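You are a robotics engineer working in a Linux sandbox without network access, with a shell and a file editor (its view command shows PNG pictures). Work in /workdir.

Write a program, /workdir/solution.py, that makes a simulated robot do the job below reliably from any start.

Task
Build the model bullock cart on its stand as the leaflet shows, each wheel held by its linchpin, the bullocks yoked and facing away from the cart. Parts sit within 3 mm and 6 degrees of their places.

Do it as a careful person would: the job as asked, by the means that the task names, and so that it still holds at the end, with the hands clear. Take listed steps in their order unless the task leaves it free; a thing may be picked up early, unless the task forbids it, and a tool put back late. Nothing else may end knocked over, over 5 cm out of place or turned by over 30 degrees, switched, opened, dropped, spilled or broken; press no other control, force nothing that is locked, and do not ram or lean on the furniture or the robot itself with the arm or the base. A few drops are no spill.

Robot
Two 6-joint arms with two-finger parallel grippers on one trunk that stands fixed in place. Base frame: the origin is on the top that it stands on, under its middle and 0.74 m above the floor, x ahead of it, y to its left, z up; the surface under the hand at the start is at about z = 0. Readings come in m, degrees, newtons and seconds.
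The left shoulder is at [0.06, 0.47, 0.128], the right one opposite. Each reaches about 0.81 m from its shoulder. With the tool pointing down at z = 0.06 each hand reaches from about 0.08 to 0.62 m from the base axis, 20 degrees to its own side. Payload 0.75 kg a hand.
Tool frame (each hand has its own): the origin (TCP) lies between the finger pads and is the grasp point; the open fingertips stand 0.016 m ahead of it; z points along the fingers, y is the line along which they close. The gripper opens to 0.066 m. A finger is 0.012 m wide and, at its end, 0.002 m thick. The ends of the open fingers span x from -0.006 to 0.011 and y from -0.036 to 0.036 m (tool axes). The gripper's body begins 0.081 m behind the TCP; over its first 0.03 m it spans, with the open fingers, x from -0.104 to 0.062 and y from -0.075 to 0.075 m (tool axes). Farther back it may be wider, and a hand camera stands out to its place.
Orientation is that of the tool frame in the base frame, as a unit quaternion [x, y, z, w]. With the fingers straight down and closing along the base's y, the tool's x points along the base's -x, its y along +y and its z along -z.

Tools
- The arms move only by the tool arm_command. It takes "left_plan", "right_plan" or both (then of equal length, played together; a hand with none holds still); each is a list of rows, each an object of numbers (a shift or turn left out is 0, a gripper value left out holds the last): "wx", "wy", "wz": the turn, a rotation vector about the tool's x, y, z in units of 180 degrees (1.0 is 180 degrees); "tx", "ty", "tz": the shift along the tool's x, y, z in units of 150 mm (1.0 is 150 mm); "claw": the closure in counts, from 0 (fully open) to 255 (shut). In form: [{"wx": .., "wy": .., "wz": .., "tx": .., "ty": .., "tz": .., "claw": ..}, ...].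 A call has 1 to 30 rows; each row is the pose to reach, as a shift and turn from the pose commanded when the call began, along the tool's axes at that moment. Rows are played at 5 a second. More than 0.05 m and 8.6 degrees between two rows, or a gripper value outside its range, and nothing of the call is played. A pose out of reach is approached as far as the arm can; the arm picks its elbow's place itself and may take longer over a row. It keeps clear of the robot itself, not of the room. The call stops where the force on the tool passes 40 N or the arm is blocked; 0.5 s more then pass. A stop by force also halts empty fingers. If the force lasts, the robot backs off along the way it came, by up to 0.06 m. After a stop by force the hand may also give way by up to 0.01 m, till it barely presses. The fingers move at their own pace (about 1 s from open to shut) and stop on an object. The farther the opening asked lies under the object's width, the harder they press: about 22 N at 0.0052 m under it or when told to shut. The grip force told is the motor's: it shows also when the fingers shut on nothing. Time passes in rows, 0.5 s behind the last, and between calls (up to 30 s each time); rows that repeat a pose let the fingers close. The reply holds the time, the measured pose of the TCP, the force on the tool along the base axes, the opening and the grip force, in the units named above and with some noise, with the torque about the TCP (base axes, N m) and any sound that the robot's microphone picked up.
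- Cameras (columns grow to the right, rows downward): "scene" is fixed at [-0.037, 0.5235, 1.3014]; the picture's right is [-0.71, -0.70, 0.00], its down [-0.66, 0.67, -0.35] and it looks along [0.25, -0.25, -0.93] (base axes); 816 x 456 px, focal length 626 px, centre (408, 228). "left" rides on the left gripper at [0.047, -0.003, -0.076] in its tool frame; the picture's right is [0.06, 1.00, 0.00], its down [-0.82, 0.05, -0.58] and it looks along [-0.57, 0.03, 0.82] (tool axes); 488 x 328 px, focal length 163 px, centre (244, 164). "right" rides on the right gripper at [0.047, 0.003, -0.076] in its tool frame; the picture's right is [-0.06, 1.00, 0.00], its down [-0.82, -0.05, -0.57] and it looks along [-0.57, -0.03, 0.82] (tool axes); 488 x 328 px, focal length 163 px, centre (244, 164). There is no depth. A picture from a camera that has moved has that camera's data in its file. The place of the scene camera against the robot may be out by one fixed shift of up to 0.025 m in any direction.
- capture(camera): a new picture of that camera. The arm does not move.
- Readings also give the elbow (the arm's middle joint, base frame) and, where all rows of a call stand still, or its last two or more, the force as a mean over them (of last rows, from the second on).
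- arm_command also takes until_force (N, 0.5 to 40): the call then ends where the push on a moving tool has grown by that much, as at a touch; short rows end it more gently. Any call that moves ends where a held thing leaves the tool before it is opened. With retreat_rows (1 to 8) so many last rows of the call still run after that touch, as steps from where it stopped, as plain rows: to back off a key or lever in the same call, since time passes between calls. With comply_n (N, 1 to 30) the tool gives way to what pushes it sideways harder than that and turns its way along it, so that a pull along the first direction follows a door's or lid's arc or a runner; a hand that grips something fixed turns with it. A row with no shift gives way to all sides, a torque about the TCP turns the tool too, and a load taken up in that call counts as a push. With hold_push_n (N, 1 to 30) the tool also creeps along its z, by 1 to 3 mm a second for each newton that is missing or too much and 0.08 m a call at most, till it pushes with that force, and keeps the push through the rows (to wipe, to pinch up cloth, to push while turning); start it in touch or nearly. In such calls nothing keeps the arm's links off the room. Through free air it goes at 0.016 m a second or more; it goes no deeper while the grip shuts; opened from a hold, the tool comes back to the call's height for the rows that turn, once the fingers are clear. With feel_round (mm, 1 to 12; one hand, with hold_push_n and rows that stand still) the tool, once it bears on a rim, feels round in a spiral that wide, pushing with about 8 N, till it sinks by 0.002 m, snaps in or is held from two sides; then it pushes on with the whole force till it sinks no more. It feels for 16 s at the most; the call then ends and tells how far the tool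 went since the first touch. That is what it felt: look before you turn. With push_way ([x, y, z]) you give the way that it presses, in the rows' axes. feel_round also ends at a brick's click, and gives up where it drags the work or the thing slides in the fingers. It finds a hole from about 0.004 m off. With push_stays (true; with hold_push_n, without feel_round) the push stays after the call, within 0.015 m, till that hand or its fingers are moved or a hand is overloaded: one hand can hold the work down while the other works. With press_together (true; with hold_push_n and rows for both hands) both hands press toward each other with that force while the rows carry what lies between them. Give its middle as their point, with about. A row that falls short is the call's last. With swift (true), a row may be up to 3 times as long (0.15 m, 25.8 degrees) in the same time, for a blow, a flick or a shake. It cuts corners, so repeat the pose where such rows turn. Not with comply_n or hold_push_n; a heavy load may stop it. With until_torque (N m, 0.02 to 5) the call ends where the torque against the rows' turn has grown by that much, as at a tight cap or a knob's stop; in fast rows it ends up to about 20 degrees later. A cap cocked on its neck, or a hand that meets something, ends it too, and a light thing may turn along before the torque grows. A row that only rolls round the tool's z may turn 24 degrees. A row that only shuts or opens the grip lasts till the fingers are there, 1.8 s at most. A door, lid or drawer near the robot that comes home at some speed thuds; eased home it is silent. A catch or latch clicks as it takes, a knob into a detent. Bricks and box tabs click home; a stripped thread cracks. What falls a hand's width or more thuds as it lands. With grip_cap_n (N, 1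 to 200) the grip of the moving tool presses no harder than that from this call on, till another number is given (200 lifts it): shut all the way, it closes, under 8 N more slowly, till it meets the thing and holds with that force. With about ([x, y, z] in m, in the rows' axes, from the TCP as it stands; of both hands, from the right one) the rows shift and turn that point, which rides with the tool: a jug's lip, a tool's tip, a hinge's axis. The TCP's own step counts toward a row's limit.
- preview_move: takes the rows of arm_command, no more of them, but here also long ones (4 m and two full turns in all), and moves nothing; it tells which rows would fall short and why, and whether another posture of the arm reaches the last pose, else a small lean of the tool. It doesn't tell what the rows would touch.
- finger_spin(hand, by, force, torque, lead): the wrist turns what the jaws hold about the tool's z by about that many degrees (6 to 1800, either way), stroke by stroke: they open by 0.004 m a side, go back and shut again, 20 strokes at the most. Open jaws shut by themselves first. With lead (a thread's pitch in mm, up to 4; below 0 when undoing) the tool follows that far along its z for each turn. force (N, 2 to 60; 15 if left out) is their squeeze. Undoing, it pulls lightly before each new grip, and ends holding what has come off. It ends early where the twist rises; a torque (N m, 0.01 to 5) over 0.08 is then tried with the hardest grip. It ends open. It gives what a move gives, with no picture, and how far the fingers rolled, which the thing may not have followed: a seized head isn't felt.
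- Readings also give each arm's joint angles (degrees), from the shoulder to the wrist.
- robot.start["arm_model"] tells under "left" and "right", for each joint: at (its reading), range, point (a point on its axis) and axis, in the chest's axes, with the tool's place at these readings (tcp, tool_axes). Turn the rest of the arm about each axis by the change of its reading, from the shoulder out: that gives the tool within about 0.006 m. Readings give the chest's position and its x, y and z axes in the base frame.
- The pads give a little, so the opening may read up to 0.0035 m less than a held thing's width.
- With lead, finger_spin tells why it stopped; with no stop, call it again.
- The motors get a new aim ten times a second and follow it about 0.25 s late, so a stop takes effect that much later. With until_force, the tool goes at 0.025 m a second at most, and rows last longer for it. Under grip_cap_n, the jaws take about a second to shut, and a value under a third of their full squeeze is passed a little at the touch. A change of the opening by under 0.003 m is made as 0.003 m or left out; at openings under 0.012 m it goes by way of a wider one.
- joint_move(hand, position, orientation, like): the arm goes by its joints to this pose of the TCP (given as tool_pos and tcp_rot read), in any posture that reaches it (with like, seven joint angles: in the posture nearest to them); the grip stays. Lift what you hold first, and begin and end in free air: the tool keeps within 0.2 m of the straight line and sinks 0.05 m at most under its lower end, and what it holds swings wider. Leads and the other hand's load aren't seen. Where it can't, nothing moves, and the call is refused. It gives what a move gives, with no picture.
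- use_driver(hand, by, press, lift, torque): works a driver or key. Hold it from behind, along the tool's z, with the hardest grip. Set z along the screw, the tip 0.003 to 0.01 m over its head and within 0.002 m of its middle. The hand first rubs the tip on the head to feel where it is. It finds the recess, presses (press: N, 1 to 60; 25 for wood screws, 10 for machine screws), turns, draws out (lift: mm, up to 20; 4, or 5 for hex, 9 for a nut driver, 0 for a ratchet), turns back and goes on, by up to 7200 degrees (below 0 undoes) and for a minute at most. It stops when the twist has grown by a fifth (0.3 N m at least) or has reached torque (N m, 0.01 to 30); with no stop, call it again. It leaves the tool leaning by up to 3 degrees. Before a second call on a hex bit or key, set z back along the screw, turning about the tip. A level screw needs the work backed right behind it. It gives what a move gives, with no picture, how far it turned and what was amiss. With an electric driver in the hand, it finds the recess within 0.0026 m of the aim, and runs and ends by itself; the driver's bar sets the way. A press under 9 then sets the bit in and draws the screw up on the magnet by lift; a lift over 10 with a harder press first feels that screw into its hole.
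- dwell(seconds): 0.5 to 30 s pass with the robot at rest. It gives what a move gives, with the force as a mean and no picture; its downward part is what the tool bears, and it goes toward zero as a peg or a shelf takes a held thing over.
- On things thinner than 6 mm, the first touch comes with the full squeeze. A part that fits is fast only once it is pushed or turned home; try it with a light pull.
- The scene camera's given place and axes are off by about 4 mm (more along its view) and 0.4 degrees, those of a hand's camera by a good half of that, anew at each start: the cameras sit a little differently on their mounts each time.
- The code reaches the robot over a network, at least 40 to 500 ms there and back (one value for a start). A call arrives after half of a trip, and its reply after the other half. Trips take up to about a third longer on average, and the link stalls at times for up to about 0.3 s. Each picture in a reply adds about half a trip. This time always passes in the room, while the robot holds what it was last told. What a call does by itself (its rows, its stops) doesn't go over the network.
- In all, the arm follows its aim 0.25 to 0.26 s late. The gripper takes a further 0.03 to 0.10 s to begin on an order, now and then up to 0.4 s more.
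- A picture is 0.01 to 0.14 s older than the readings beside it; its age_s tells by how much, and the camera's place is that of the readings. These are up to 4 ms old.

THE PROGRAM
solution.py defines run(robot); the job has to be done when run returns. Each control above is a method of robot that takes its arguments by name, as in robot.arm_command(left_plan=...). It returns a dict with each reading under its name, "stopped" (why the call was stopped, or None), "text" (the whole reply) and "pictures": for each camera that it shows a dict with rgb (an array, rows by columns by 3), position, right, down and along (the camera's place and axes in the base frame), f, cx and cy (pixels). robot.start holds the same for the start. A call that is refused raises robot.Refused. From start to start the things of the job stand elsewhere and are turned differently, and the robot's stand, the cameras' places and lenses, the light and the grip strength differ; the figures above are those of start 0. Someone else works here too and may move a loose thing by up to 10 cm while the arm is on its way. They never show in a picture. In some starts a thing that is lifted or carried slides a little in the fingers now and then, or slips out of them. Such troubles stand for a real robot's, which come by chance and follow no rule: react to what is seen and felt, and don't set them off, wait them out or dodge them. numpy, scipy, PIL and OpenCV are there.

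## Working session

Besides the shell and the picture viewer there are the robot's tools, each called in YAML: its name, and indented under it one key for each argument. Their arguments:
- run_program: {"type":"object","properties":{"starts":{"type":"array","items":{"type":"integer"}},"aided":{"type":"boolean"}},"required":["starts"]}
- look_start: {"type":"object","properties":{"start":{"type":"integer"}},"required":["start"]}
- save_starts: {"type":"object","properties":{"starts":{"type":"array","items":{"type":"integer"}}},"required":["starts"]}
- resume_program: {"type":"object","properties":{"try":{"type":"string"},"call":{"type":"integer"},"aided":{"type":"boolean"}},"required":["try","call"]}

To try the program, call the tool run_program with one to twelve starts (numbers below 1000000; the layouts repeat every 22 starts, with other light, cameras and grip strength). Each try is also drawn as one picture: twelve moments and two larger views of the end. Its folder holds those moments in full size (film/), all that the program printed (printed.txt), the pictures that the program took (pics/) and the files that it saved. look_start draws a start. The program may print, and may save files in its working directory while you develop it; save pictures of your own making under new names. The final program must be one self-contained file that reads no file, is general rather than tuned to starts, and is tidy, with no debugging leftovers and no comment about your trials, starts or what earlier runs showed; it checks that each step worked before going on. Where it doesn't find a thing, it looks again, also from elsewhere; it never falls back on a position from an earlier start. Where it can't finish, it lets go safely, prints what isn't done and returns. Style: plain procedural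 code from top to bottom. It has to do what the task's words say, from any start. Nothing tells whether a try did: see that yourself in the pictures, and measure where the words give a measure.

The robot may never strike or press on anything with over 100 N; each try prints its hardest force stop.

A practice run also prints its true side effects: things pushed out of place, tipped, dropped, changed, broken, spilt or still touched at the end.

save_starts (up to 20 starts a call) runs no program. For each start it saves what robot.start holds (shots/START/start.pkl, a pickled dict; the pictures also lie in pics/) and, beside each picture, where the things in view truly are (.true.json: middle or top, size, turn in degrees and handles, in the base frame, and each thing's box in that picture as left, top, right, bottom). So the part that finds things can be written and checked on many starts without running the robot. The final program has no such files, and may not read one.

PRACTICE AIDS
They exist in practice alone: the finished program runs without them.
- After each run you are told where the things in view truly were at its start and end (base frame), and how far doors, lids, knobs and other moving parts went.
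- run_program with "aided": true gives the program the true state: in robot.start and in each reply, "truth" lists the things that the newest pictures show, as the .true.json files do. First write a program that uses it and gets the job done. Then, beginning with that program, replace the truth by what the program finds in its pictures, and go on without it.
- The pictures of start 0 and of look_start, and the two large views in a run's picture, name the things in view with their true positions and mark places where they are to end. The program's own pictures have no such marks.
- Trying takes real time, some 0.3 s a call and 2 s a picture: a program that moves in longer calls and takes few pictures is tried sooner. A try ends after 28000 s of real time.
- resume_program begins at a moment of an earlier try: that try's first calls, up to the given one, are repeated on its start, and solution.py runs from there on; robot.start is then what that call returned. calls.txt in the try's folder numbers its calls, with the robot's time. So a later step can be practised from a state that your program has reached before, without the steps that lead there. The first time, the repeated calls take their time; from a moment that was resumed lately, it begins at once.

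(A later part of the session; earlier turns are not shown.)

View /tmp/lp1.png

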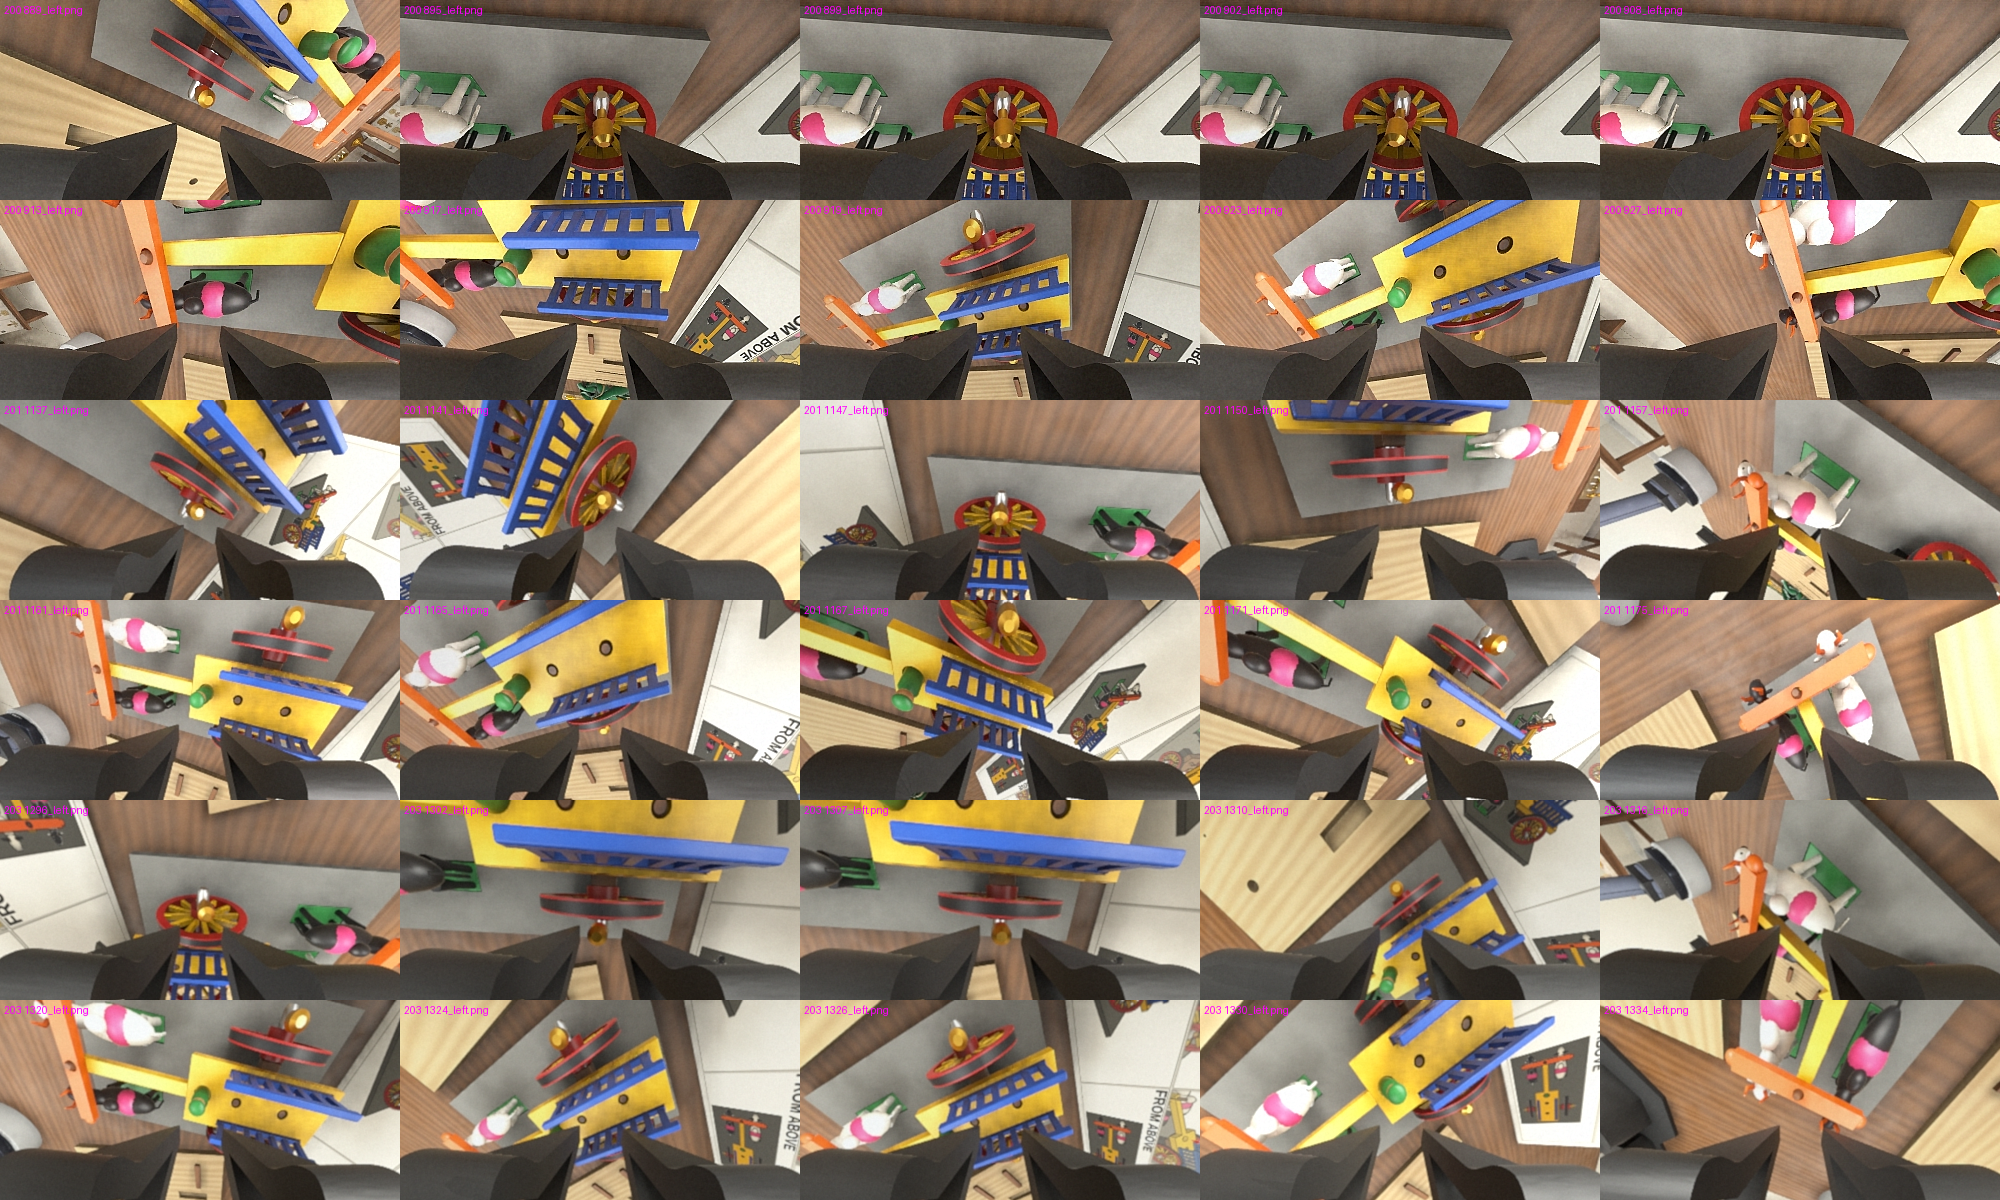

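View /tmp/lp2.png

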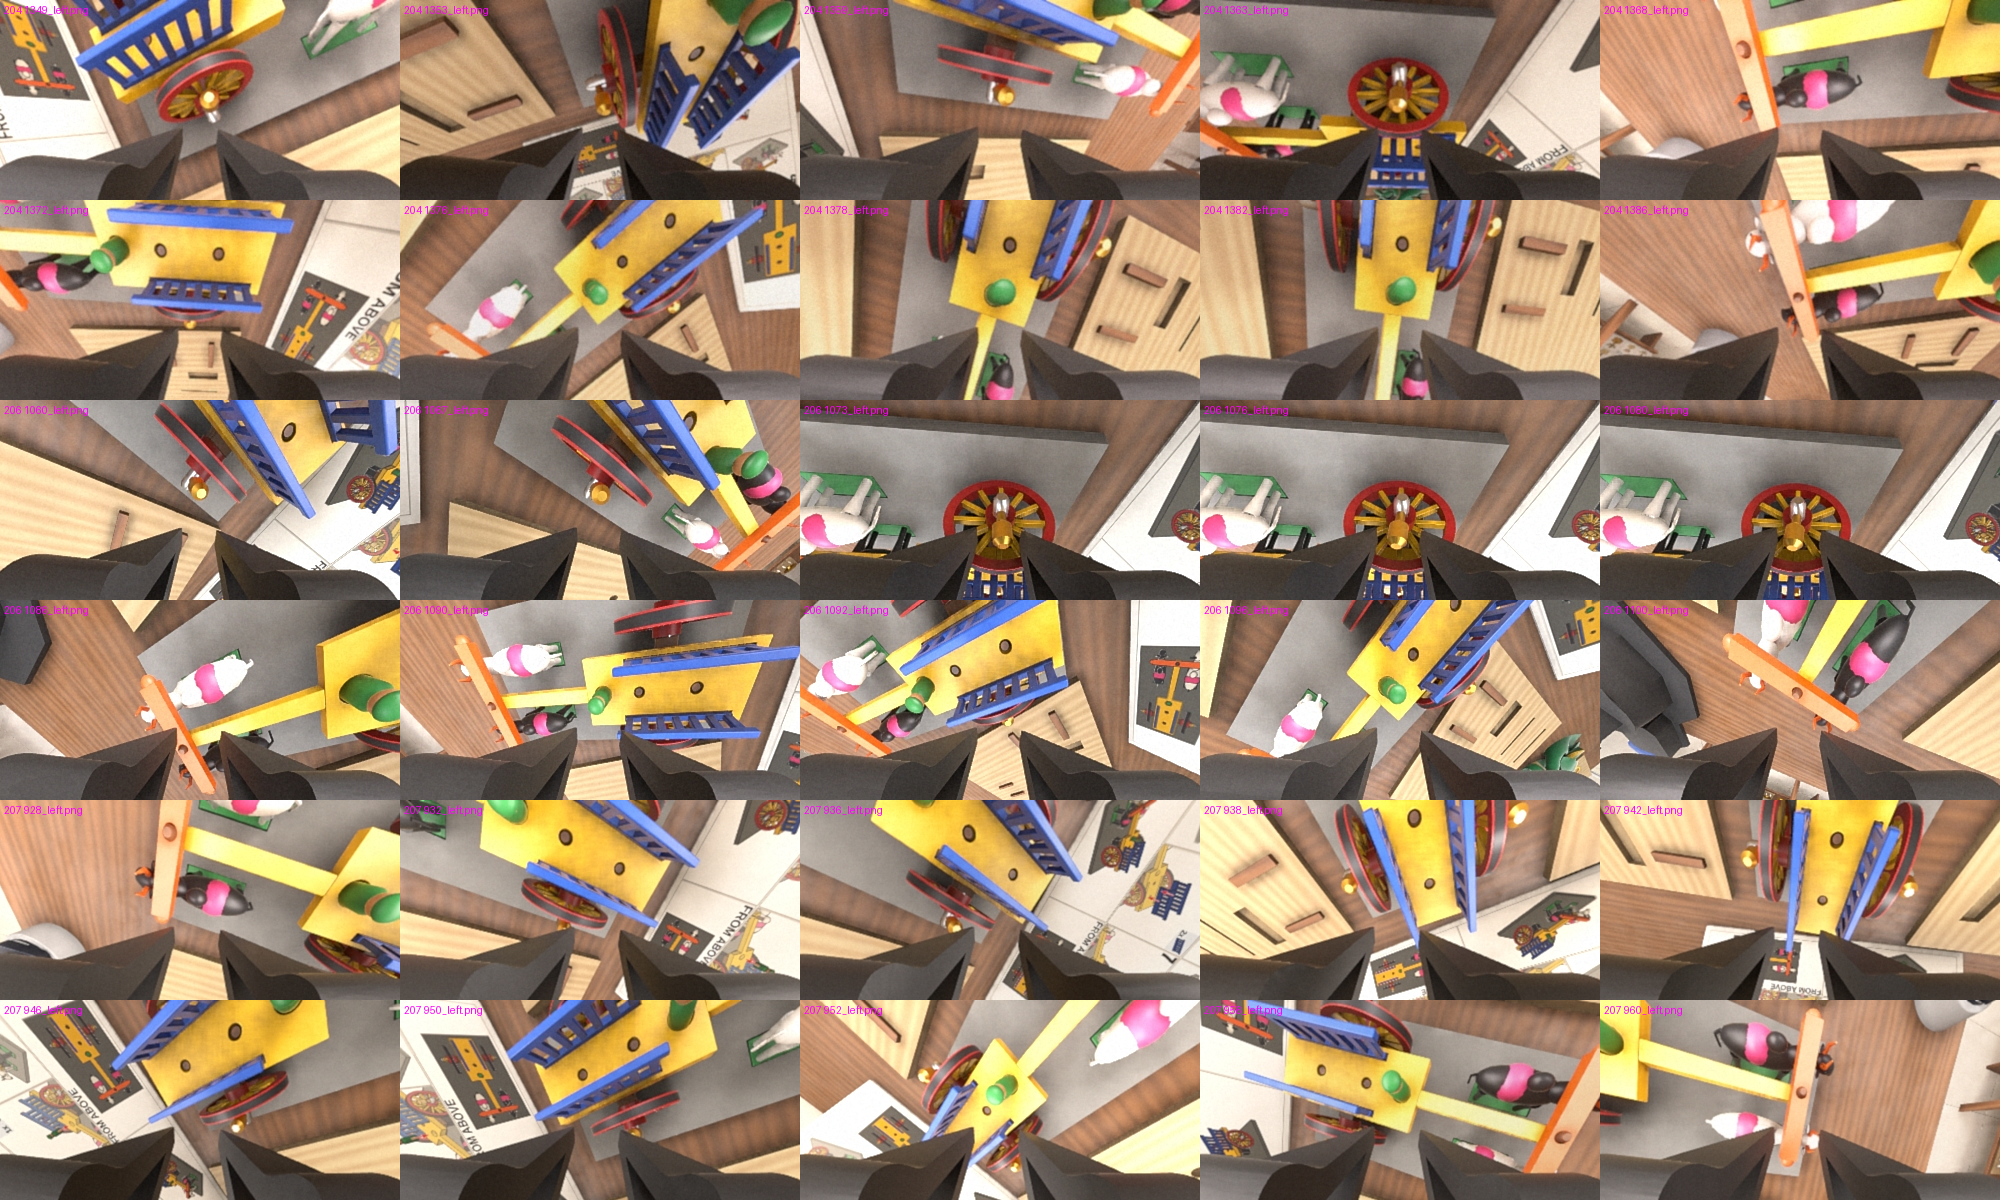

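View /tmp/lp3.png

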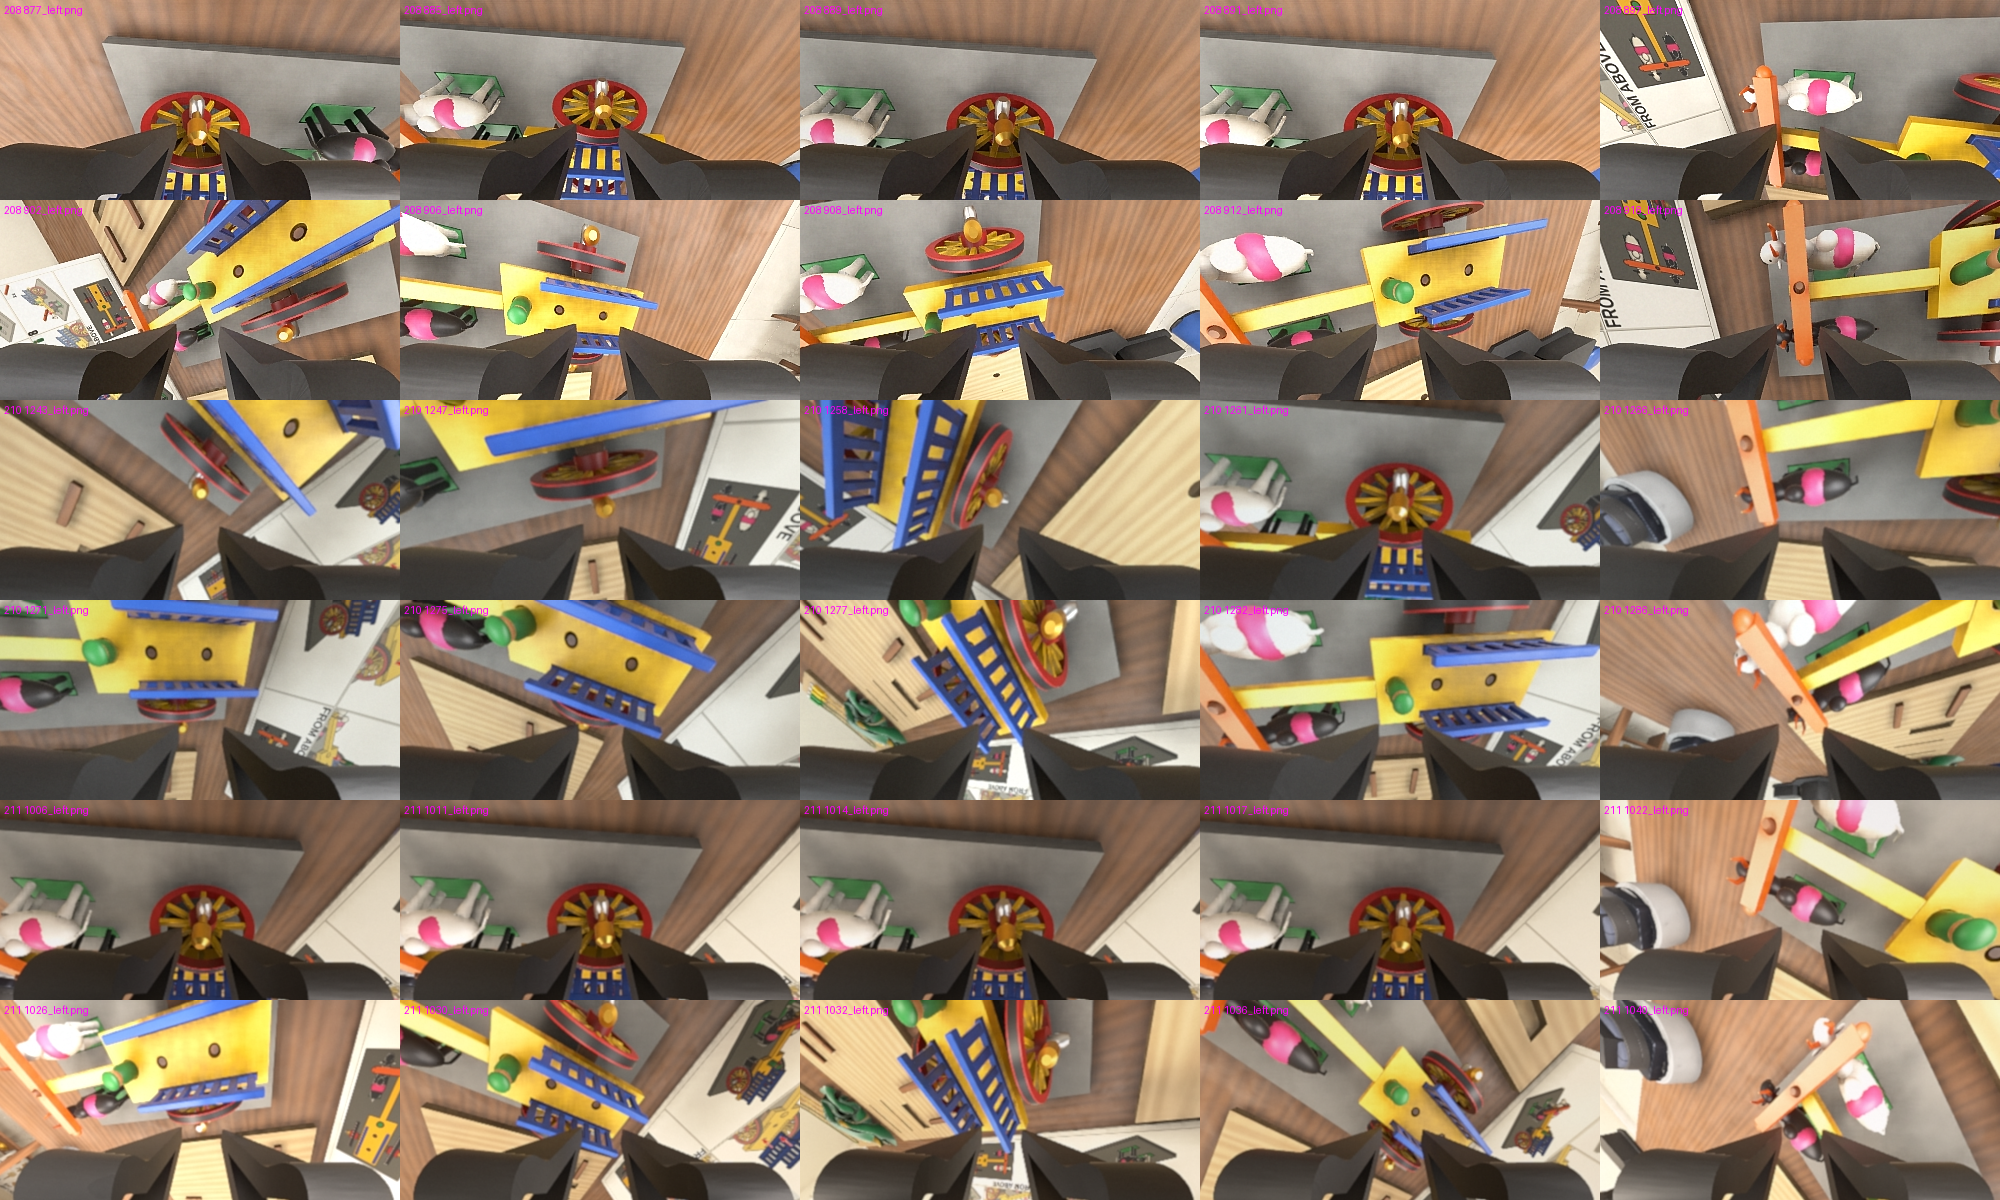

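run_program:
  starts: [212,213,214,215,216,217,218,219,220,221]
  aided: false

```text
start 212: the program ran to its end; ended at 2227 s after 989 calls; force stops 0; side effects: none; picture: runs/109_start212/film.png
truly, at the start (base frame, m): cart stand middle [0.327, 0.197, 0.04], turned -91.0 degrees; cart wheel middle [0.393, 0.521, 0.044], turned 1.0 degrees; brass linchpin middle [0.237, 0.608, 0.006], turned -137.0 degrees; cart side rail middle [0.403, -0.085, 0.026], turned -88.0 degrees; cart wheel middle [0.394, 0.446, 0.044], turned 1.0 degrees; brass linchpin middle [0.218, 0.465, 0.02], turned 97.0 degrees; cart side rail middle [0.405, -0.14, 0.026], turned -88.0 degrees; white toy bullock middle [0.384, 0.366, 0.047], turned -89.0 degrees; black toy bullock middle [0.401, -0.026, 0.047], turned -88.0 degrees; cart bed middle [0.333, 0.037, 0.035], turned -88.0 degrees; cart yoke middle [0.254, -0.096, 0.027], turned -88.0 degrees; green peg doll middle [0.254, 0.394, 0.025], turned -89.0 degrees; cart body board middle [0.332, -0.043, 0.011], turned -88.0 degrees; green cloth middle [0.388, -0.278, 0.024], its own corners [[0.387, -0.268, 0.001], [0.304, -0.326, 0.002], [0.439, -0.246, 0.033], [0.515, -0.295, 0.001]], 17% lying open; cart leaflet middle [0.61, 0.19, 0.133], turned -90.0 degrees; cart wheel board middle [0.334, 0.445, 0.007], turned -89.0 degrees
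truly, at the end (base frame, m): cart stand middle [0.327, 0.197, 0.04], turned -91.0 degrees; cart wheel middle [0.393, 0.241, 0.057], turned -1.0 degrees; brass linchpin middle [0.243, 0.617, 0.006], turned -110.0 degrees; cart side rail middle [0.403, -0.085, 0.026], turned -88.0 degrees; cart wheel middle [0.392, 0.152, 0.057], turned 179.0 degrees; brass linchpin middle [0.234, 0.504, 0.02], turned 81.0 degrees; cart side rail middle [0.405, -0.14, 0.026], turned -88.0 degrees; white toy bullock middle [0.375, 0.39, 0.047], turned -95.0 degrees; black toy bullock middle [0.401, -0.026, 0.047], turned -88.0 degrees; cart bed middle [0.333, 0.037, 0.035], turned -88.0 degrees; cart yoke middle [0.254, -0.096, 0.027], turned -88.0 degrees; green peg doll middle [0.249, 0.431, 0.025], turned -84.0 degrees; yellow plug middle [0.259, -0.434, 0.02], turned -90.0 degrees; yellow plug middle [0.259, -0.392, 0.02], turned -90.0 degrees; green plug middle [0.259, -0.476, 0.02], turned -90.0 degrees; green plug middle [0.259, -0.518, 0.02], turned -90.0 degrees
Stopped: the left linchpin is stuck fast in its board
Not in place: left linchpin, right linchpin, white bullock, black bullock, bed, left rail, right rail, doll, yoke

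start 213: the program ran to its end; ended at 3445 s after 1632 calls; force stops 0; side effects: none; picture: runs/109_start213/film.png
truly, at the start (base frame, m): cart stand middle [0.355, 0.109, 0.04], turned -92.0 degrees; cart wheel middle [0.411, 0.424, 0.044], turned 0.0 degrees; brass linchpin middle [0.271, 0.428, 0.023], turned -90.0 degrees; cart side rail middle [0.377, -0.21, 0.026], turned -90.0 degrees; cart wheel middle [0.411, 0.349, 0.044], turned 0.0 degrees; brass linchpin middle [0.184, 0.348, 0.006], turned -37.0 degrees; cart side rail middle [0.376, -0.265, 0.026], turned -90.0 degrees; white toy bullock middle [0.401, 0.269, 0.047], turned -90.0 degrees; black toy bullock middle [0.376, -0.15, 0.047], turned -90.0 degrees; cart bed middle [0.312, -0.085, 0.035], turned -90.0 degrees; cart yoke middle [0.226, -0.215, 0.027], turned -90.0 degrees; green peg doll middle [0.369, 0.519, 0.021], turned 110.0 degrees; cart leaflet middle [0.605, 0.1, 0.133], turned -90.0 degrees; cart body board middle [0.307, -0.165, 0.011], turned -90.0 degrees; green cloth middle [0.388, -0.378, 0.024], its own corners [[0.388, -0.367, 0.001], [0.304, -0.426, 0.002], [0.44, -0.346, 0.033], [0.515, -0.395, 0.001]], 17% lying open; cart wheel board middle [0.351, 0.349, 0.007], turned -90.0 degrees
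truly, at the end (base frame, m): cart stand middle [0.355, 0.109, 0.04], turned -92.0 degrees; cart wheel middle [0.421, 0.15, 0.057], turned -2.0 degrees; cart side rail middle [0.429, 0.085, 0.094], turned -92.0 degrees; cart wheel middle [0.418, 0.062, 0.057], turned -2.0 degrees; cart side rail middle [0.431, 0.128, 0.094], turned -92.0 degrees; white toy bullock middle [0.273, 0.144, 0.051], turned -92.0 degrees; black toy bullock middle [0.271, 0.08, 0.051], turned -91.0 degrees; cart bed middle [0.364, 0.109, 0.081], turned -92.0 degrees; cart yoke middle [0.258, 0.112, 0.085], turned -93.0 degrees; green peg doll middle [0.369, 0.109, 0.093], turned -100.0 degrees; yellow plug middle [0.259, -0.492, 0.02], turned -90.0 degrees; yellow plug middle [0.259, -0.534, 0.02], turned -90.0 degrees; green cloth middle [0.388, -0.378, 0.024], its own corners [[0.388, -0.367, 0.001], [0.304, -0.426, 0.002], [0.44, -0.346, 0.033], [0.515, -0.395, 0.001]], 17% lying open; cart wheel board middle [0.351, 0.349, 0.007], turned -90.0 degrees; yellow lead middle [0.381, -0.513, 0.016]; green plug middle [0.26, -0.576, 0.02], turned -90.0 degrees
The cart is built.

start 214: the program ran to its end; ended at 1935 s after 937 calls; force stops 0; side effects: none; picture: runs/109_start214/film.png
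truly, at the start (base frame, m): cart stand middle [0.316, 0.101, 0.04], turned -94.0 degrees; cart wheel middle [0.405, 0.425, 0.044], turned 0.0 degrees; brass linchpin middle [0.265, 0.43, 0.023], turned -90.0 degrees; cart side rail middle [0.41, -0.209, 0.026], turned -94.0 degrees; cart wheel middle [0.405, 0.35, 0.044], turned 0.0 degrees; brass linchpin middle [0.176, 0.335, 0.006], turned -57.0 degrees; cart side rail middle [0.406, -0.264, 0.026], turned -94.0 degrees; white toy bullock middle [0.394, 0.27, 0.047], turned -90.0 degrees; black toy bullock middle [0.413, -0.149, 0.047], turned -94.0 degrees; cart bed middle [0.353, -0.08, 0.035], turned -94.0 degrees; cart yoke middle [0.26, -0.204, 0.027], turned -94.0 degrees; green peg doll middle [0.265, 0.3, 0.025], turned -90.0 degrees; cart body board middle [0.343, -0.16, 0.011], turned -94.0 degrees; green cloth middle [0.388, -0.378, 0.024], its own corners [[0.388, -0.367, 0.001], [0.304, -0.426, 0.002], [0.44, -0.346, 0.033], [0.515, -0.395, 0.001]], 17% lying open; cart leaflet middle [0.605, 0.1, 0.133], turned -90.0 degrees; cart wheel board middle [0.345, 0.35, 0.007], turned -90.0 degrees
truly, at the end (base frame, m): cart stand middle [0.319, 0.095, 0.04], turned -96.0 degrees; cart wheel middle [0.388, 0.133, 0.057], turned -6.0 degrees; brass linchpin middle [0.377, 0.03, 0.068], turned -109.0 degrees; cart side rail middle [0.397, 0.109, 0.094], turned 84.0 degrees; cart wheel middle [0.379, 0.045, 0.057], turned -6.0 degrees; brass linchpin middle [0.39, 0.148, 0.068], turned -32.0 degrees; cart side rail middle [0.393, 0.066, 0.094], turned -96.0 degrees; white toy bullock middle [0.241, 0.136, 0.051], turned -96.0 degrees; black toy bullock middle [0.234, 0.073, 0.051], turned -96.0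 degrees; cart bed middle [0.329, 0.094, 0.081], turned -96.0 degrees; cart yoke middle [0.224, 0.106, 0.085], turned 85.0 degrees; green peg doll middle [0.334, 0.094, 0.093], turned 113.0 degrees; yellow plug middle [0.259, -0.492, 0.02], turned -90.0 degrees; cart wheel board middle [0.345, 0.351, 0.007], turned -90.0 degrees; yellow plug middle [0.259, -0.534, 0.02], turned -90.0 degrees; green cloth middle [0.388, -0.378, 0.024], its own corners [[0.388, -0.367, 0.001], [0.304, -0.426, 0.002], [0.44, -0.346, 0.033], [0.515, -0.395, 0.001]], 17% lying open
The cart is built.

start 215: the program ran to its end; ended at 1700 s after 848 calls; force stops 0; side effects: none; picture: runs/109_start215/film.png
truly, at the start (base frame, m): cart stand middle [0.333, 0.206, 0.04], turned -90.0 degrees; cart wheel middle [0.373, 0.515, 0.044], turned -3.0 degrees; brass linchpin middle [0.206, 0.532, 0.02], turned -178.0 degrees; cart side rail middle [0.4, -0.084, 0.026], turned -93.0 degrees; cart wheel middle [0.369, 0.44, 0.044], turned -3.0 degrees; brass linchpin middle [0.245, 0.397, 0.02], turned 134.0 degrees; cart side rail middle [0.397, -0.139, 0.026], turned -93.0 degrees; white toy bullock middle [0.354, 0.361, 0.047], turned -93.0 degrees; black toy bullock middle [0.402, -0.024, 0.047], turned -93.0 degrees; cart bed middle [0.341, 0.045, 0.035], turned -93.0 degrees; cart yoke middle [0.25, -0.08, 0.027], turned -93.0 degrees; green peg doll middle [0.363, 0.65, 0.021], turned -80.0 degrees; cart body board middle [0.332, -0.035, 0.011], turned -93.0 degrees; green cloth middle [0.388, -0.278, 0.024], its own corners [[0.388, -0.267, 0.001], [0.304, -0.326, 0.002], [0.439, -0.246, 0.033], [0.515, -0.295, 0.001]], 17% lying open; cart leaflet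 middle [0.603, 0.253, 0.133], turned -89.0 degrees; yellow plug middle [0.259, -0.392, 0.02], turned -90.0 degrees
truly, at the end (base frame, m): cart stand middle [0.333, 0.206, 0.04], turned -90.0 degrees; cart wheel middle [0.398, 0.163, 0.057], turned 0.0 degrees; brass linchpin middle [0.399, 0.148, 0.068], turned 128.0 degrees; cart side rail middle [0.407, 0.23, 0.094], turned 91.0 degrees; cart wheel middle [0.397, 0.251, 0.057], turned 0.0 degrees; brass linchpin middle [0.398, 0.266, 0.068], turned -54.0 degrees; cart side rail middle [0.407, 0.186, 0.094], turned 90.0 degrees; white toy bullock middle [0.25, 0.237, 0.051], turned -89.0 degrees; black toy bullock middle [0.25, 0.174, 0.051], turned -89.0 degrees; cart bed middle [0.342, 0.207, 0.081], turned -90.0 degrees; cart yoke middle [0.235, 0.206, 0.085], turned 90.0 degrees; green peg doll middle [0.346, 0.207, 0.093], turned 41.0 degrees; yellow plug middle [0.259, -0.434, 0.02], turned -90.0 degrees; yellow plug middle [0.259, -0.392, 0.02], turned -90.0 degrees; green plug middle [0.259, -0.476, 0.02], turned -90.0 degrees; cart wheel board middle [0.308, 0.439, 0.007], turned -99.0 degrees
The cart is built.

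start 216: the program ran to its end; ended at 1734 s after 843 calls; force stops 0; side effects: none; picture: runs/109_start216/film.png
truly, at the start (base frame, m): cart stand middle [0.342, 0.2, 0.04], turned -80.0 degrees; cart wheel middle [0.405, 0.525, 0.044], turned 0.0 degrees; brass linchpin middle [0.219, 0.604, 0.006], turned -91.0 degrees; cart side rail middle [0.394, -0.119, 0.026], turned -93.0 degrees; cart wheel middle [0.405, 0.45, 0.044], turned 0.0 degrees; brass linchpin middle [0.204, 0.505, 0.02], turned 90.0 degrees; cart side rail middle [0.391, -0.174, 0.026], turned -93.0 degrees; white toy bullock middle [0.394, 0.37, 0.047], turned -90.0 degrees; black toy bullock middle [0.397, -0.059, 0.047], turned -93.0 degrees; cart bed middle [0.336, 0.009, 0.035], turned -93.0 degrees; cart yoke middle [0.244, -0.115, 0.027], turned -93.0 degrees; green peg doll middle [0.265, 0.4, 0.025], turned -90.0 degrees; cart body board middle [0.326, -0.07, 0.011], turned -93.0 degrees; green cloth middle [0.388, -0.278, 0.024], its own corners [[0.387, -0.268, 0.001], [0.304, -0.326, 0.002], [0.439, -0.246, 0.033], [0.515, -0.295, 0.001]], 17% lying open; cart leaflet middle [0.603, 0.213, 0.133], turned -91.0 degrees; yellow plug middle [0.259, -0.392, 0.02], turned -90.0 degrees
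truly, at the end (base frame, m): cart stand middle [0.341, 0.2, 0.04], turned -80.0 degrees; cart side rail middle [0.42, 0.192, 0.094], turned 100.0 degrees; cart wheel middle [0.398, 0.254, 0.057], turned 10.0 degrees; cart side rail middle [0.412, 0.235, 0.094], turned 100.0 degrees; white toy bullock middle [0.255, 0.218, 0.051], turned -80.0 degrees; black toy bullock middle [0.266, 0.154, 0.051], turned -80.0 degrees; cart bed middle [0.351, 0.202, 0.081], turned -80.0 degrees; cart yoke middle [0.247, 0.183, 0.085], turned 100.0 degrees; green peg doll middle [0.356, 0.203, 0.093], turned 130.0 degrees; yellow plug middle [0.259, -0.434, 0.02], turned -90.0 degrees; yellow plug middle [0.259, -0.392, 0.02], turned -90.0 degrees; green plug middle [0.259, -0.476, 0.02], turned -90.0 degrees; green plug middle [0.259, -0.518, 0.02], turned -90.0 degrees; cart wheel board middle [0.345, 0.45, 0.007], turned -90.0 degrees; narrow lead board middle [0.355, -0.455, 0.007], turned -90.0 degrees; yellow lead middle [0.381, -0.413, 0.016]
The cart is built.

start 217: the program ran to its end; ended at 1886 s after 958 calls; force stops 0; side effects: none; picture: runs/109_start217/film.png
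truly, at the start (base frame, m): cart stand middle [0.335, 0.202, 0.04], turned -85.0 degrees; cart wheel middle [0.405, 0.525, 0.044], turned 0.0 degrees; brass linchpin middle [0.235, 0.595, 0.006], turned 81.0 degrees; cart side rail middle [0.394, -0.1, 0.026], turned -82.0 degrees; cart wheel middle [0.405, 0.45, 0.044], turned 0.0 degrees; brass linchpin middle [0.186, 0.409, 0.006], turned 178.0 degrees; cart side rail middle [0.402, -0.154, 0.026], turned -82.0 degrees; white toy bullock middle [0.394, 0.37, 0.047], turned -90.0 degrees; black toy bullock middle [0.386, -0.04, 0.047], turned -82.0 degrees; cart bed middle [0.313, 0.015, 0.035], turned -82.0 degrees; cart yoke middle [0.246, -0.125, 0.027], turned -82.0 degrees; green peg doll middle [0.194, 0.527, 0.021], turned 45.0 degrees; cart body board middle [0.319, -0.064, 0.011], turned -82.0 degrees; green cloth middle [0.388, -0.278, 0.024], its own corners [[0.388, -0.267, 0.001], [0.304, -0.326, 0.002], [0.439, -0.246, 0.033], [0.515, -0.295, 0.001]], 17% lying open; cart leaflet middle [0.6, 0.165, 0.133], turned -90.0 degrees; cart wheel board middle [0.345, 0.45, 0.007], turned -90.0 degrees
truly, at the end (base frame, m): cart stand middle [0.337, 0.2, 0.04], turned -86.0 degrees; brass linchpin middle [0.397, 0.264, 0.068], turned 106.0 degrees; cart side rail middle [0.41, 0.227, 0.094], turned 94.0 degrees; cart wheel middle [0.398, 0.248, 0.057], turned -176.0 degrees; white toy bullock middle [0.252, 0.226, 0.051], turned -86.0 degrees; black toy bullock middle [0.257, 0.161, 0.051], turned -86.0 degrees; cart bed middle [0.346, 0.2, 0.081], turned -86.0 degrees; cart yoke middle [0.24, 0.193, 0.085], turned -86.0 degrees; green peg doll middle [0.351, 0.201, 0.093], turned -143.0 degrees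; yellow plug middle [0.259, -0.434, 0.02], turned -90.0 degrees; yellow plug middle [0.259, -0.392, 0.02], turned -90.0 degrees; green plug middle [0.259, -0.476, 0.02], turned -90.0 degrees; cart wheel board middle [0.345, 0.45, 0.007], turned -90.0 degrees; green plug middle [0.259, -0.518, 0.02], turned -90.0 degrees; narrow lead board middle [0.355, -0.455, 0.007], turned -90.0 degrees; yellow lead middle [0.381, -0.413, 0.016]
The cart is built.

start 218: the program ran to its end; ended at 2354 s after 1023 calls; force stops 0; side effects: none; picture: runs/109_start218/film.png
truly, at the start (base frame, m): cart stand middle [0.319, 0.184, 0.04], turned -90.0 degrees; cart wheel middle [0.405, 0.525, 0.044], turned 0.0 degrees; brass linchpin middle [0.191, 0.606, 0.006], turned -143.0 degrees; cart side rail middle [0.38, -0.121, 0.026], turned -90.0 degrees; cart wheel middle [0.405, 0.45, 0.044], turned 0.0 degrees; brass linchpin middle [0.183, 0.457, 0.006], turned -155.0 degrees; cart side rail middle [0.38, -0.176, 0.026], turned -90.0 degrees; white toy bullock middle [0.394, 0.37, 0.047], turned -90.0 degrees; black toy bullock middle [0.379, -0.061, 0.047], turned -90.0 degrees; cart bed middle [0.314, 0.004, 0.035], turned -90.0 degrees; cart yoke middle [0.23, -0.126, 0.027], turned -90.0 degrees; green peg doll middle [0.265, 0.4, 0.025], turned -90.0 degrees; cart body board middle [0.31, -0.076, 0.011], turned -90.0 degrees; green cloth middle [0.388, -0.278, 0.024], its own corners [[0.387, -0.268, 0.001], [0.304, -0.326, 0.002], [0.439, -0.246, 0.033], [0.515, -0.295, 0.001]], 17% lying open; cart leaflet middle [0.597, 0.261, 0.133], turned -90.0 degrees; yellow plug middle [0.259, -0.392, 0.02], turned -90.0 degrees
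truly, at the end (base frame, m): cart stand middle [0.319, 0.184, 0.04], turned -90.0 degrees; cart wheel middle [0.384, 0.229, 0.057], turned 180.0 degrees; brass linchpin middle [0.384, 0.124, 0.068], turned 149.0 degrees; cart side rail middle [0.395, 0.207, 0.094], turned 90.0 degrees; cart wheel middle [0.384, 0.139, 0.057], turned 0.0 degrees; cart side rail middle [0.395, 0.163, 0.094], turned -90.0 degrees; white toy bullock middle [0.237, 0.216, 0.051], turned -90.0 degrees; black toy bullock middle [0.236, 0.152, 0.051], turned -90.0 degrees; cart bed middle [0.329, 0.185, 0.081], turned -90.0 degrees; cart yoke middle [0.223, 0.185, 0.085], turned 90.0 degrees; green peg doll middle [0.334, 0.184, 0.093], turned 125.0 degrees; yellow plug middle [0.259, -0.434, 0.02], turned -90.0 degrees; yellow plug middle [0.259, -0.392, 0.02], turned -90.0 degrees; green plug middle [0.259, -0.476, 0.02], turned -90.0 degrees; green plug middle [0.259, -0.518, 0.02], turned -90.0 degrees; narrow lead board middle [0.355, -0.455, 0.007], turned -90.0 degrees
Not in place: left rail

start 219: the program ran to its end; ended at 3537 s after 1737 calls; force stops 0; side effects: none; picture: runs/109_start219/film.png
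truly, at the start (base frame, m): cart stand middle [0.306, 0.183, 0.04], turned -90.0 degrees; cart wheel middle [0.405, 0.525, 0.044], turned 0.0 degrees; brass linchpin middle [0.221, 0.52, 0.02], turned 51.0 degrees; cart side rail middle [0.377, -0.122, 0.026], turned -92.0 degrees; cart wheel middle [0.405, 0.45, 0.044], turned 0.0 degrees; brass linchpin middle [0.193, 0.476, 0.006], turned -12.0 degrees; cart side rail middle [0.374, -0.177, 0.026], turned -92.0 degrees; white toy bullock middle [0.394, 0.37, 0.047], turned -90.0 degrees; black toy bullock middle [0.378, -0.062, 0.047], turned -92.0 degrees; cart bed middle [0.316, 0.006, 0.035], turned -92.0 degrees; cart yoke middle [0.227, -0.12, 0.027], turned -92.0 degrees; green peg doll middle [0.251, 0.627, 0.021], turned -111.0 degrees; cart body board middle [0.308, -0.074, 0.011], turned -92.0 degrees; green cloth middle [0.388, -0.278, 0.024], its own corners [[0.387, -0.268, 0.001], [0.304, -0.326, 0.002], [0.439, -0.246, 0.033], [0.515, -0.295, 0.001]], 17% lying open; cart leaflet middle [0.606, 0.209, 0.133], turned -90.0 degrees; yellow plug middle [0.259, -0.392, 0.02], turned -90.0 degrees
truly, at the end (base frame, m): cart stand middle [0.309, 0.177, 0.04], turned -92.0 degrees; cart wheel middle [0.376, 0.218, 0.057], turned 178.0 degrees; cart side rail middle [0.384, 0.152, 0.094], turned 88.0 degrees; cart wheel middle [0.372, 0.13, 0.057], turned 178.0 degrees; brass linchpin middle [0.372, 0.115, 0.068], turned 54.0 degrees; cart side rail middle [0.385, 0.196, 0.094], turned -92.0 degrees; white toy bullock middle [0.228, 0.212, 0.051], turned -92.0 degrees; black toy bullock middle [0.225, 0.149, 0.051], turned -93.0 degrees; cart bed middle [0.319, 0.176, 0.081], turned -92.0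 degrees; cart yoke middle [0.213, 0.181, 0.085], turned 89.0 degrees; green peg doll middle [0.324, 0.176, 0.093], turned 10.0 degrees; yellow plug middle [0.259, -0.434, 0.02], turned -90.0 degrees; yellow plug middle [0.259, -0.392, 0.02], turned -90.0 degrees; green plug middle [0.259, -0.476, 0.02], turned -90.0 degrees; green plug middle [0.259, -0.518, 0.02], turned -90.0 degrees; cart wheel board middle [0.358, 0.449, 0.007], turned -90.0 degrees
The cart is built.

start 220: the program ran to its end; ended at 1829 s after 886 calls; force stops 0; side effects: none; picture: runs/109_start220/film.png
truly, at the start (base frame, m): cart stand middle [0.328, 0.199, 0.04], turned -86.0 degrees; cart wheel middle [0.405, 0.525, 0.044], turned 0.0 degrees; brass linchpin middle [0.19, 0.578, 0.006], turned 168.0 degrees; cart side rail middle [0.416, -0.086, 0.026], turned -91.0 degrees; cart wheel middle [0.405, 0.45, 0.044], turned 0.0 degrees; brass linchpin middle [0.265, 0.47, 0.023], turned -90.0 degrees; cart side rail middle [0.415, -0.141, 0.026], turned -91.0 degrees; white toy bullock middle [0.394, 0.37, 0.047], turned -90.0 degrees; black toy bullock middle [0.417, -0.026, 0.047], turned -91.0 degrees; cart bed middle [0.354, 0.04, 0.035], turned -91.0 degrees; cart yoke middle [0.266, -0.088, 0.027], turned -91.0 degrees; green peg doll middle [0.182, 0.403, 0.021], turned -133.0 degrees; cart body board middle [0.347, -0.04, 0.011], turned -91.0 degrees; cart leaflet middle [0.607, 0.179, 0.133], turned -91.0 degrees; green cloth middle [0.388, -0.278, 0.024], its own corners [[0.388, -0.267, 0.001], [0.304, -0.326, 0.002], [0.439, -0.246, 0.033], [0.515, -0.295, 0.001]], 17% lying open; cart wheel board middle [0.345, 0.45, 0.007], turned -90.0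 degrees
truly, at the end (base frame, m): cart stand middle [0.328, 0.199, 0.04], turned -86.0 degrees; cart wheel middle [0.389, 0.249, 0.057], turned 4.0 degrees; cart side rail middle [0.402, 0.226, 0.094], turned 94.0 degrees; white toy bullock middle [0.244, 0.225, 0.051], turned -86.0 degrees; black toy bullock middle [0.248, 0.162, 0.051], turned -86.0 degrees; cart bed middle [0.338, 0.199, 0.081], turned -86.0 degrees; cart yoke middle [0.232, 0.191, 0.085], turned 95.0 degrees; yellow plug middle [0.259, -0.434, 0.02], turned -90.0 degrees; yellow plug middle [0.259, -0.392, 0.02], turned -90.0 degrees; green plug middle [0.259, -0.476, 0.02], turned -90.0 degrees; green plug middle [0.259, -0.518, 0.02], turned -90.0 degrees; cart wheel board middle [0.345, 0.45, 0.007], turned -90.0 degrees; narrow lead board middle [0.355, -0.455, 0.007], turned -90.0 degrees; yellow lead middle [0.381, -0.413, 0.016]; green lead middle [0.381, -0.497, 0.016]; green cloth middle [0.388, -0.278, 0.024], its own corners [[0.388, -0.267, 0.001], [0.304, -0.326, 0.002], [0.439, -0.246, 0.033], [0.515, -0.295, 0.001]], 17% lying open
The cart is built.

start 221: the program ran to its end; ended at 2262 s after 986 calls; force stops 0; side effects: none; picture: runs/109_start221/film.png
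truly, at the start (base frame, m): cart stand middle [0.306, 0.19, 0.04], turned -95.0 degrees; cart wheel middle [0.405, 0.525, 0.044], turned 0.0 degrees; brass linchpin middle [0.215, 0.528, 0.023], turned -164.0 degrees; cart side rail middle [0.396, -0.107, 0.026], turned -94.0 degrees; cart wheel middle [0.405, 0.45, 0.044], turned 0.0 degrees; brass linchpin middle [0.194, 0.403, 0.006], turned -180.0 degrees; cart side rail middle [0.392, -0.162, 0.026], turned -94.0 degrees; white toy bullock middle [0.394, 0.37, 0.047], turned -90.0 degrees; black toy bullock middle [0.399, -0.047, 0.047], turned -94.0 degrees; cart bed middle [0.339, 0.022, 0.035], turned -94.0 degrees; cart yoke middle [0.246, -0.102, 0.027], turned -94.0 degrees; green peg doll middle [0.219, 0.594, 0.021], turned -124.0 degrees; cart body board middle [0.329, -0.057, 0.011], turned -94.0 degrees; green cloth middle [0.388, -0.278, 0.024], its own corners [[0.388, -0.267, 0.001], [0.304, -0.326, 0.002], [0.439, -0.246, 0.033], [0.515, -0.295, 0.001]], 17% lying open; cart leaflet middle [0.603, 0.222, 0.133], turned -92.0 degrees; yellow plug middle [0.259, -0.392, 0.02], turned -90.0 degrees
truly, at the end (base frame, m): cart stand middle [0.306, 0.19, 0.04], turned -95.0 degrees; cart wheel middle [0.375, 0.228, 0.057], turned 175.0 degrees; cart side rail middle [0.38, 0.161, 0.094], turned 85.0 degrees; cart wheel middle [0.367, 0.139, 0.057], turned -5.0 degrees; brass linchpin middle [0.365, 0.124, 0.068], turned -127.0 degrees; cart side rail middle [0.383, 0.205, 0.094], turned 85.0 degrees; white toy bullock middle [0.227, 0.229, 0.051], turned -95.0 degrees; black toy bullock middle [0.222, 0.165, 0.051], turned -95.0 degrees; cart bed middle [0.316, 0.189, 0.081], turned -95.0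 degrees; cart yoke middle [0.21, 0.198, 0.085], turned 86.0 degrees; green peg doll middle [0.321, 0.188, 0.093], turned -43.0 degrees; yellow plug middle [0.259, -0.434, 0.02], turned -90.0 degrees; yellow plug middle [0.259, -0.392, 0.02], turned -90.0 degrees; green plug middle [0.259, -0.476, 0.02], turned -90.0 degrees; cart wheel board middle [0.343, 0.445, 0.007], turned -97.0 degrees; green plug middle [0.259, -0.518, 0.02], turned -90.0 degrees
The cart is built.
```

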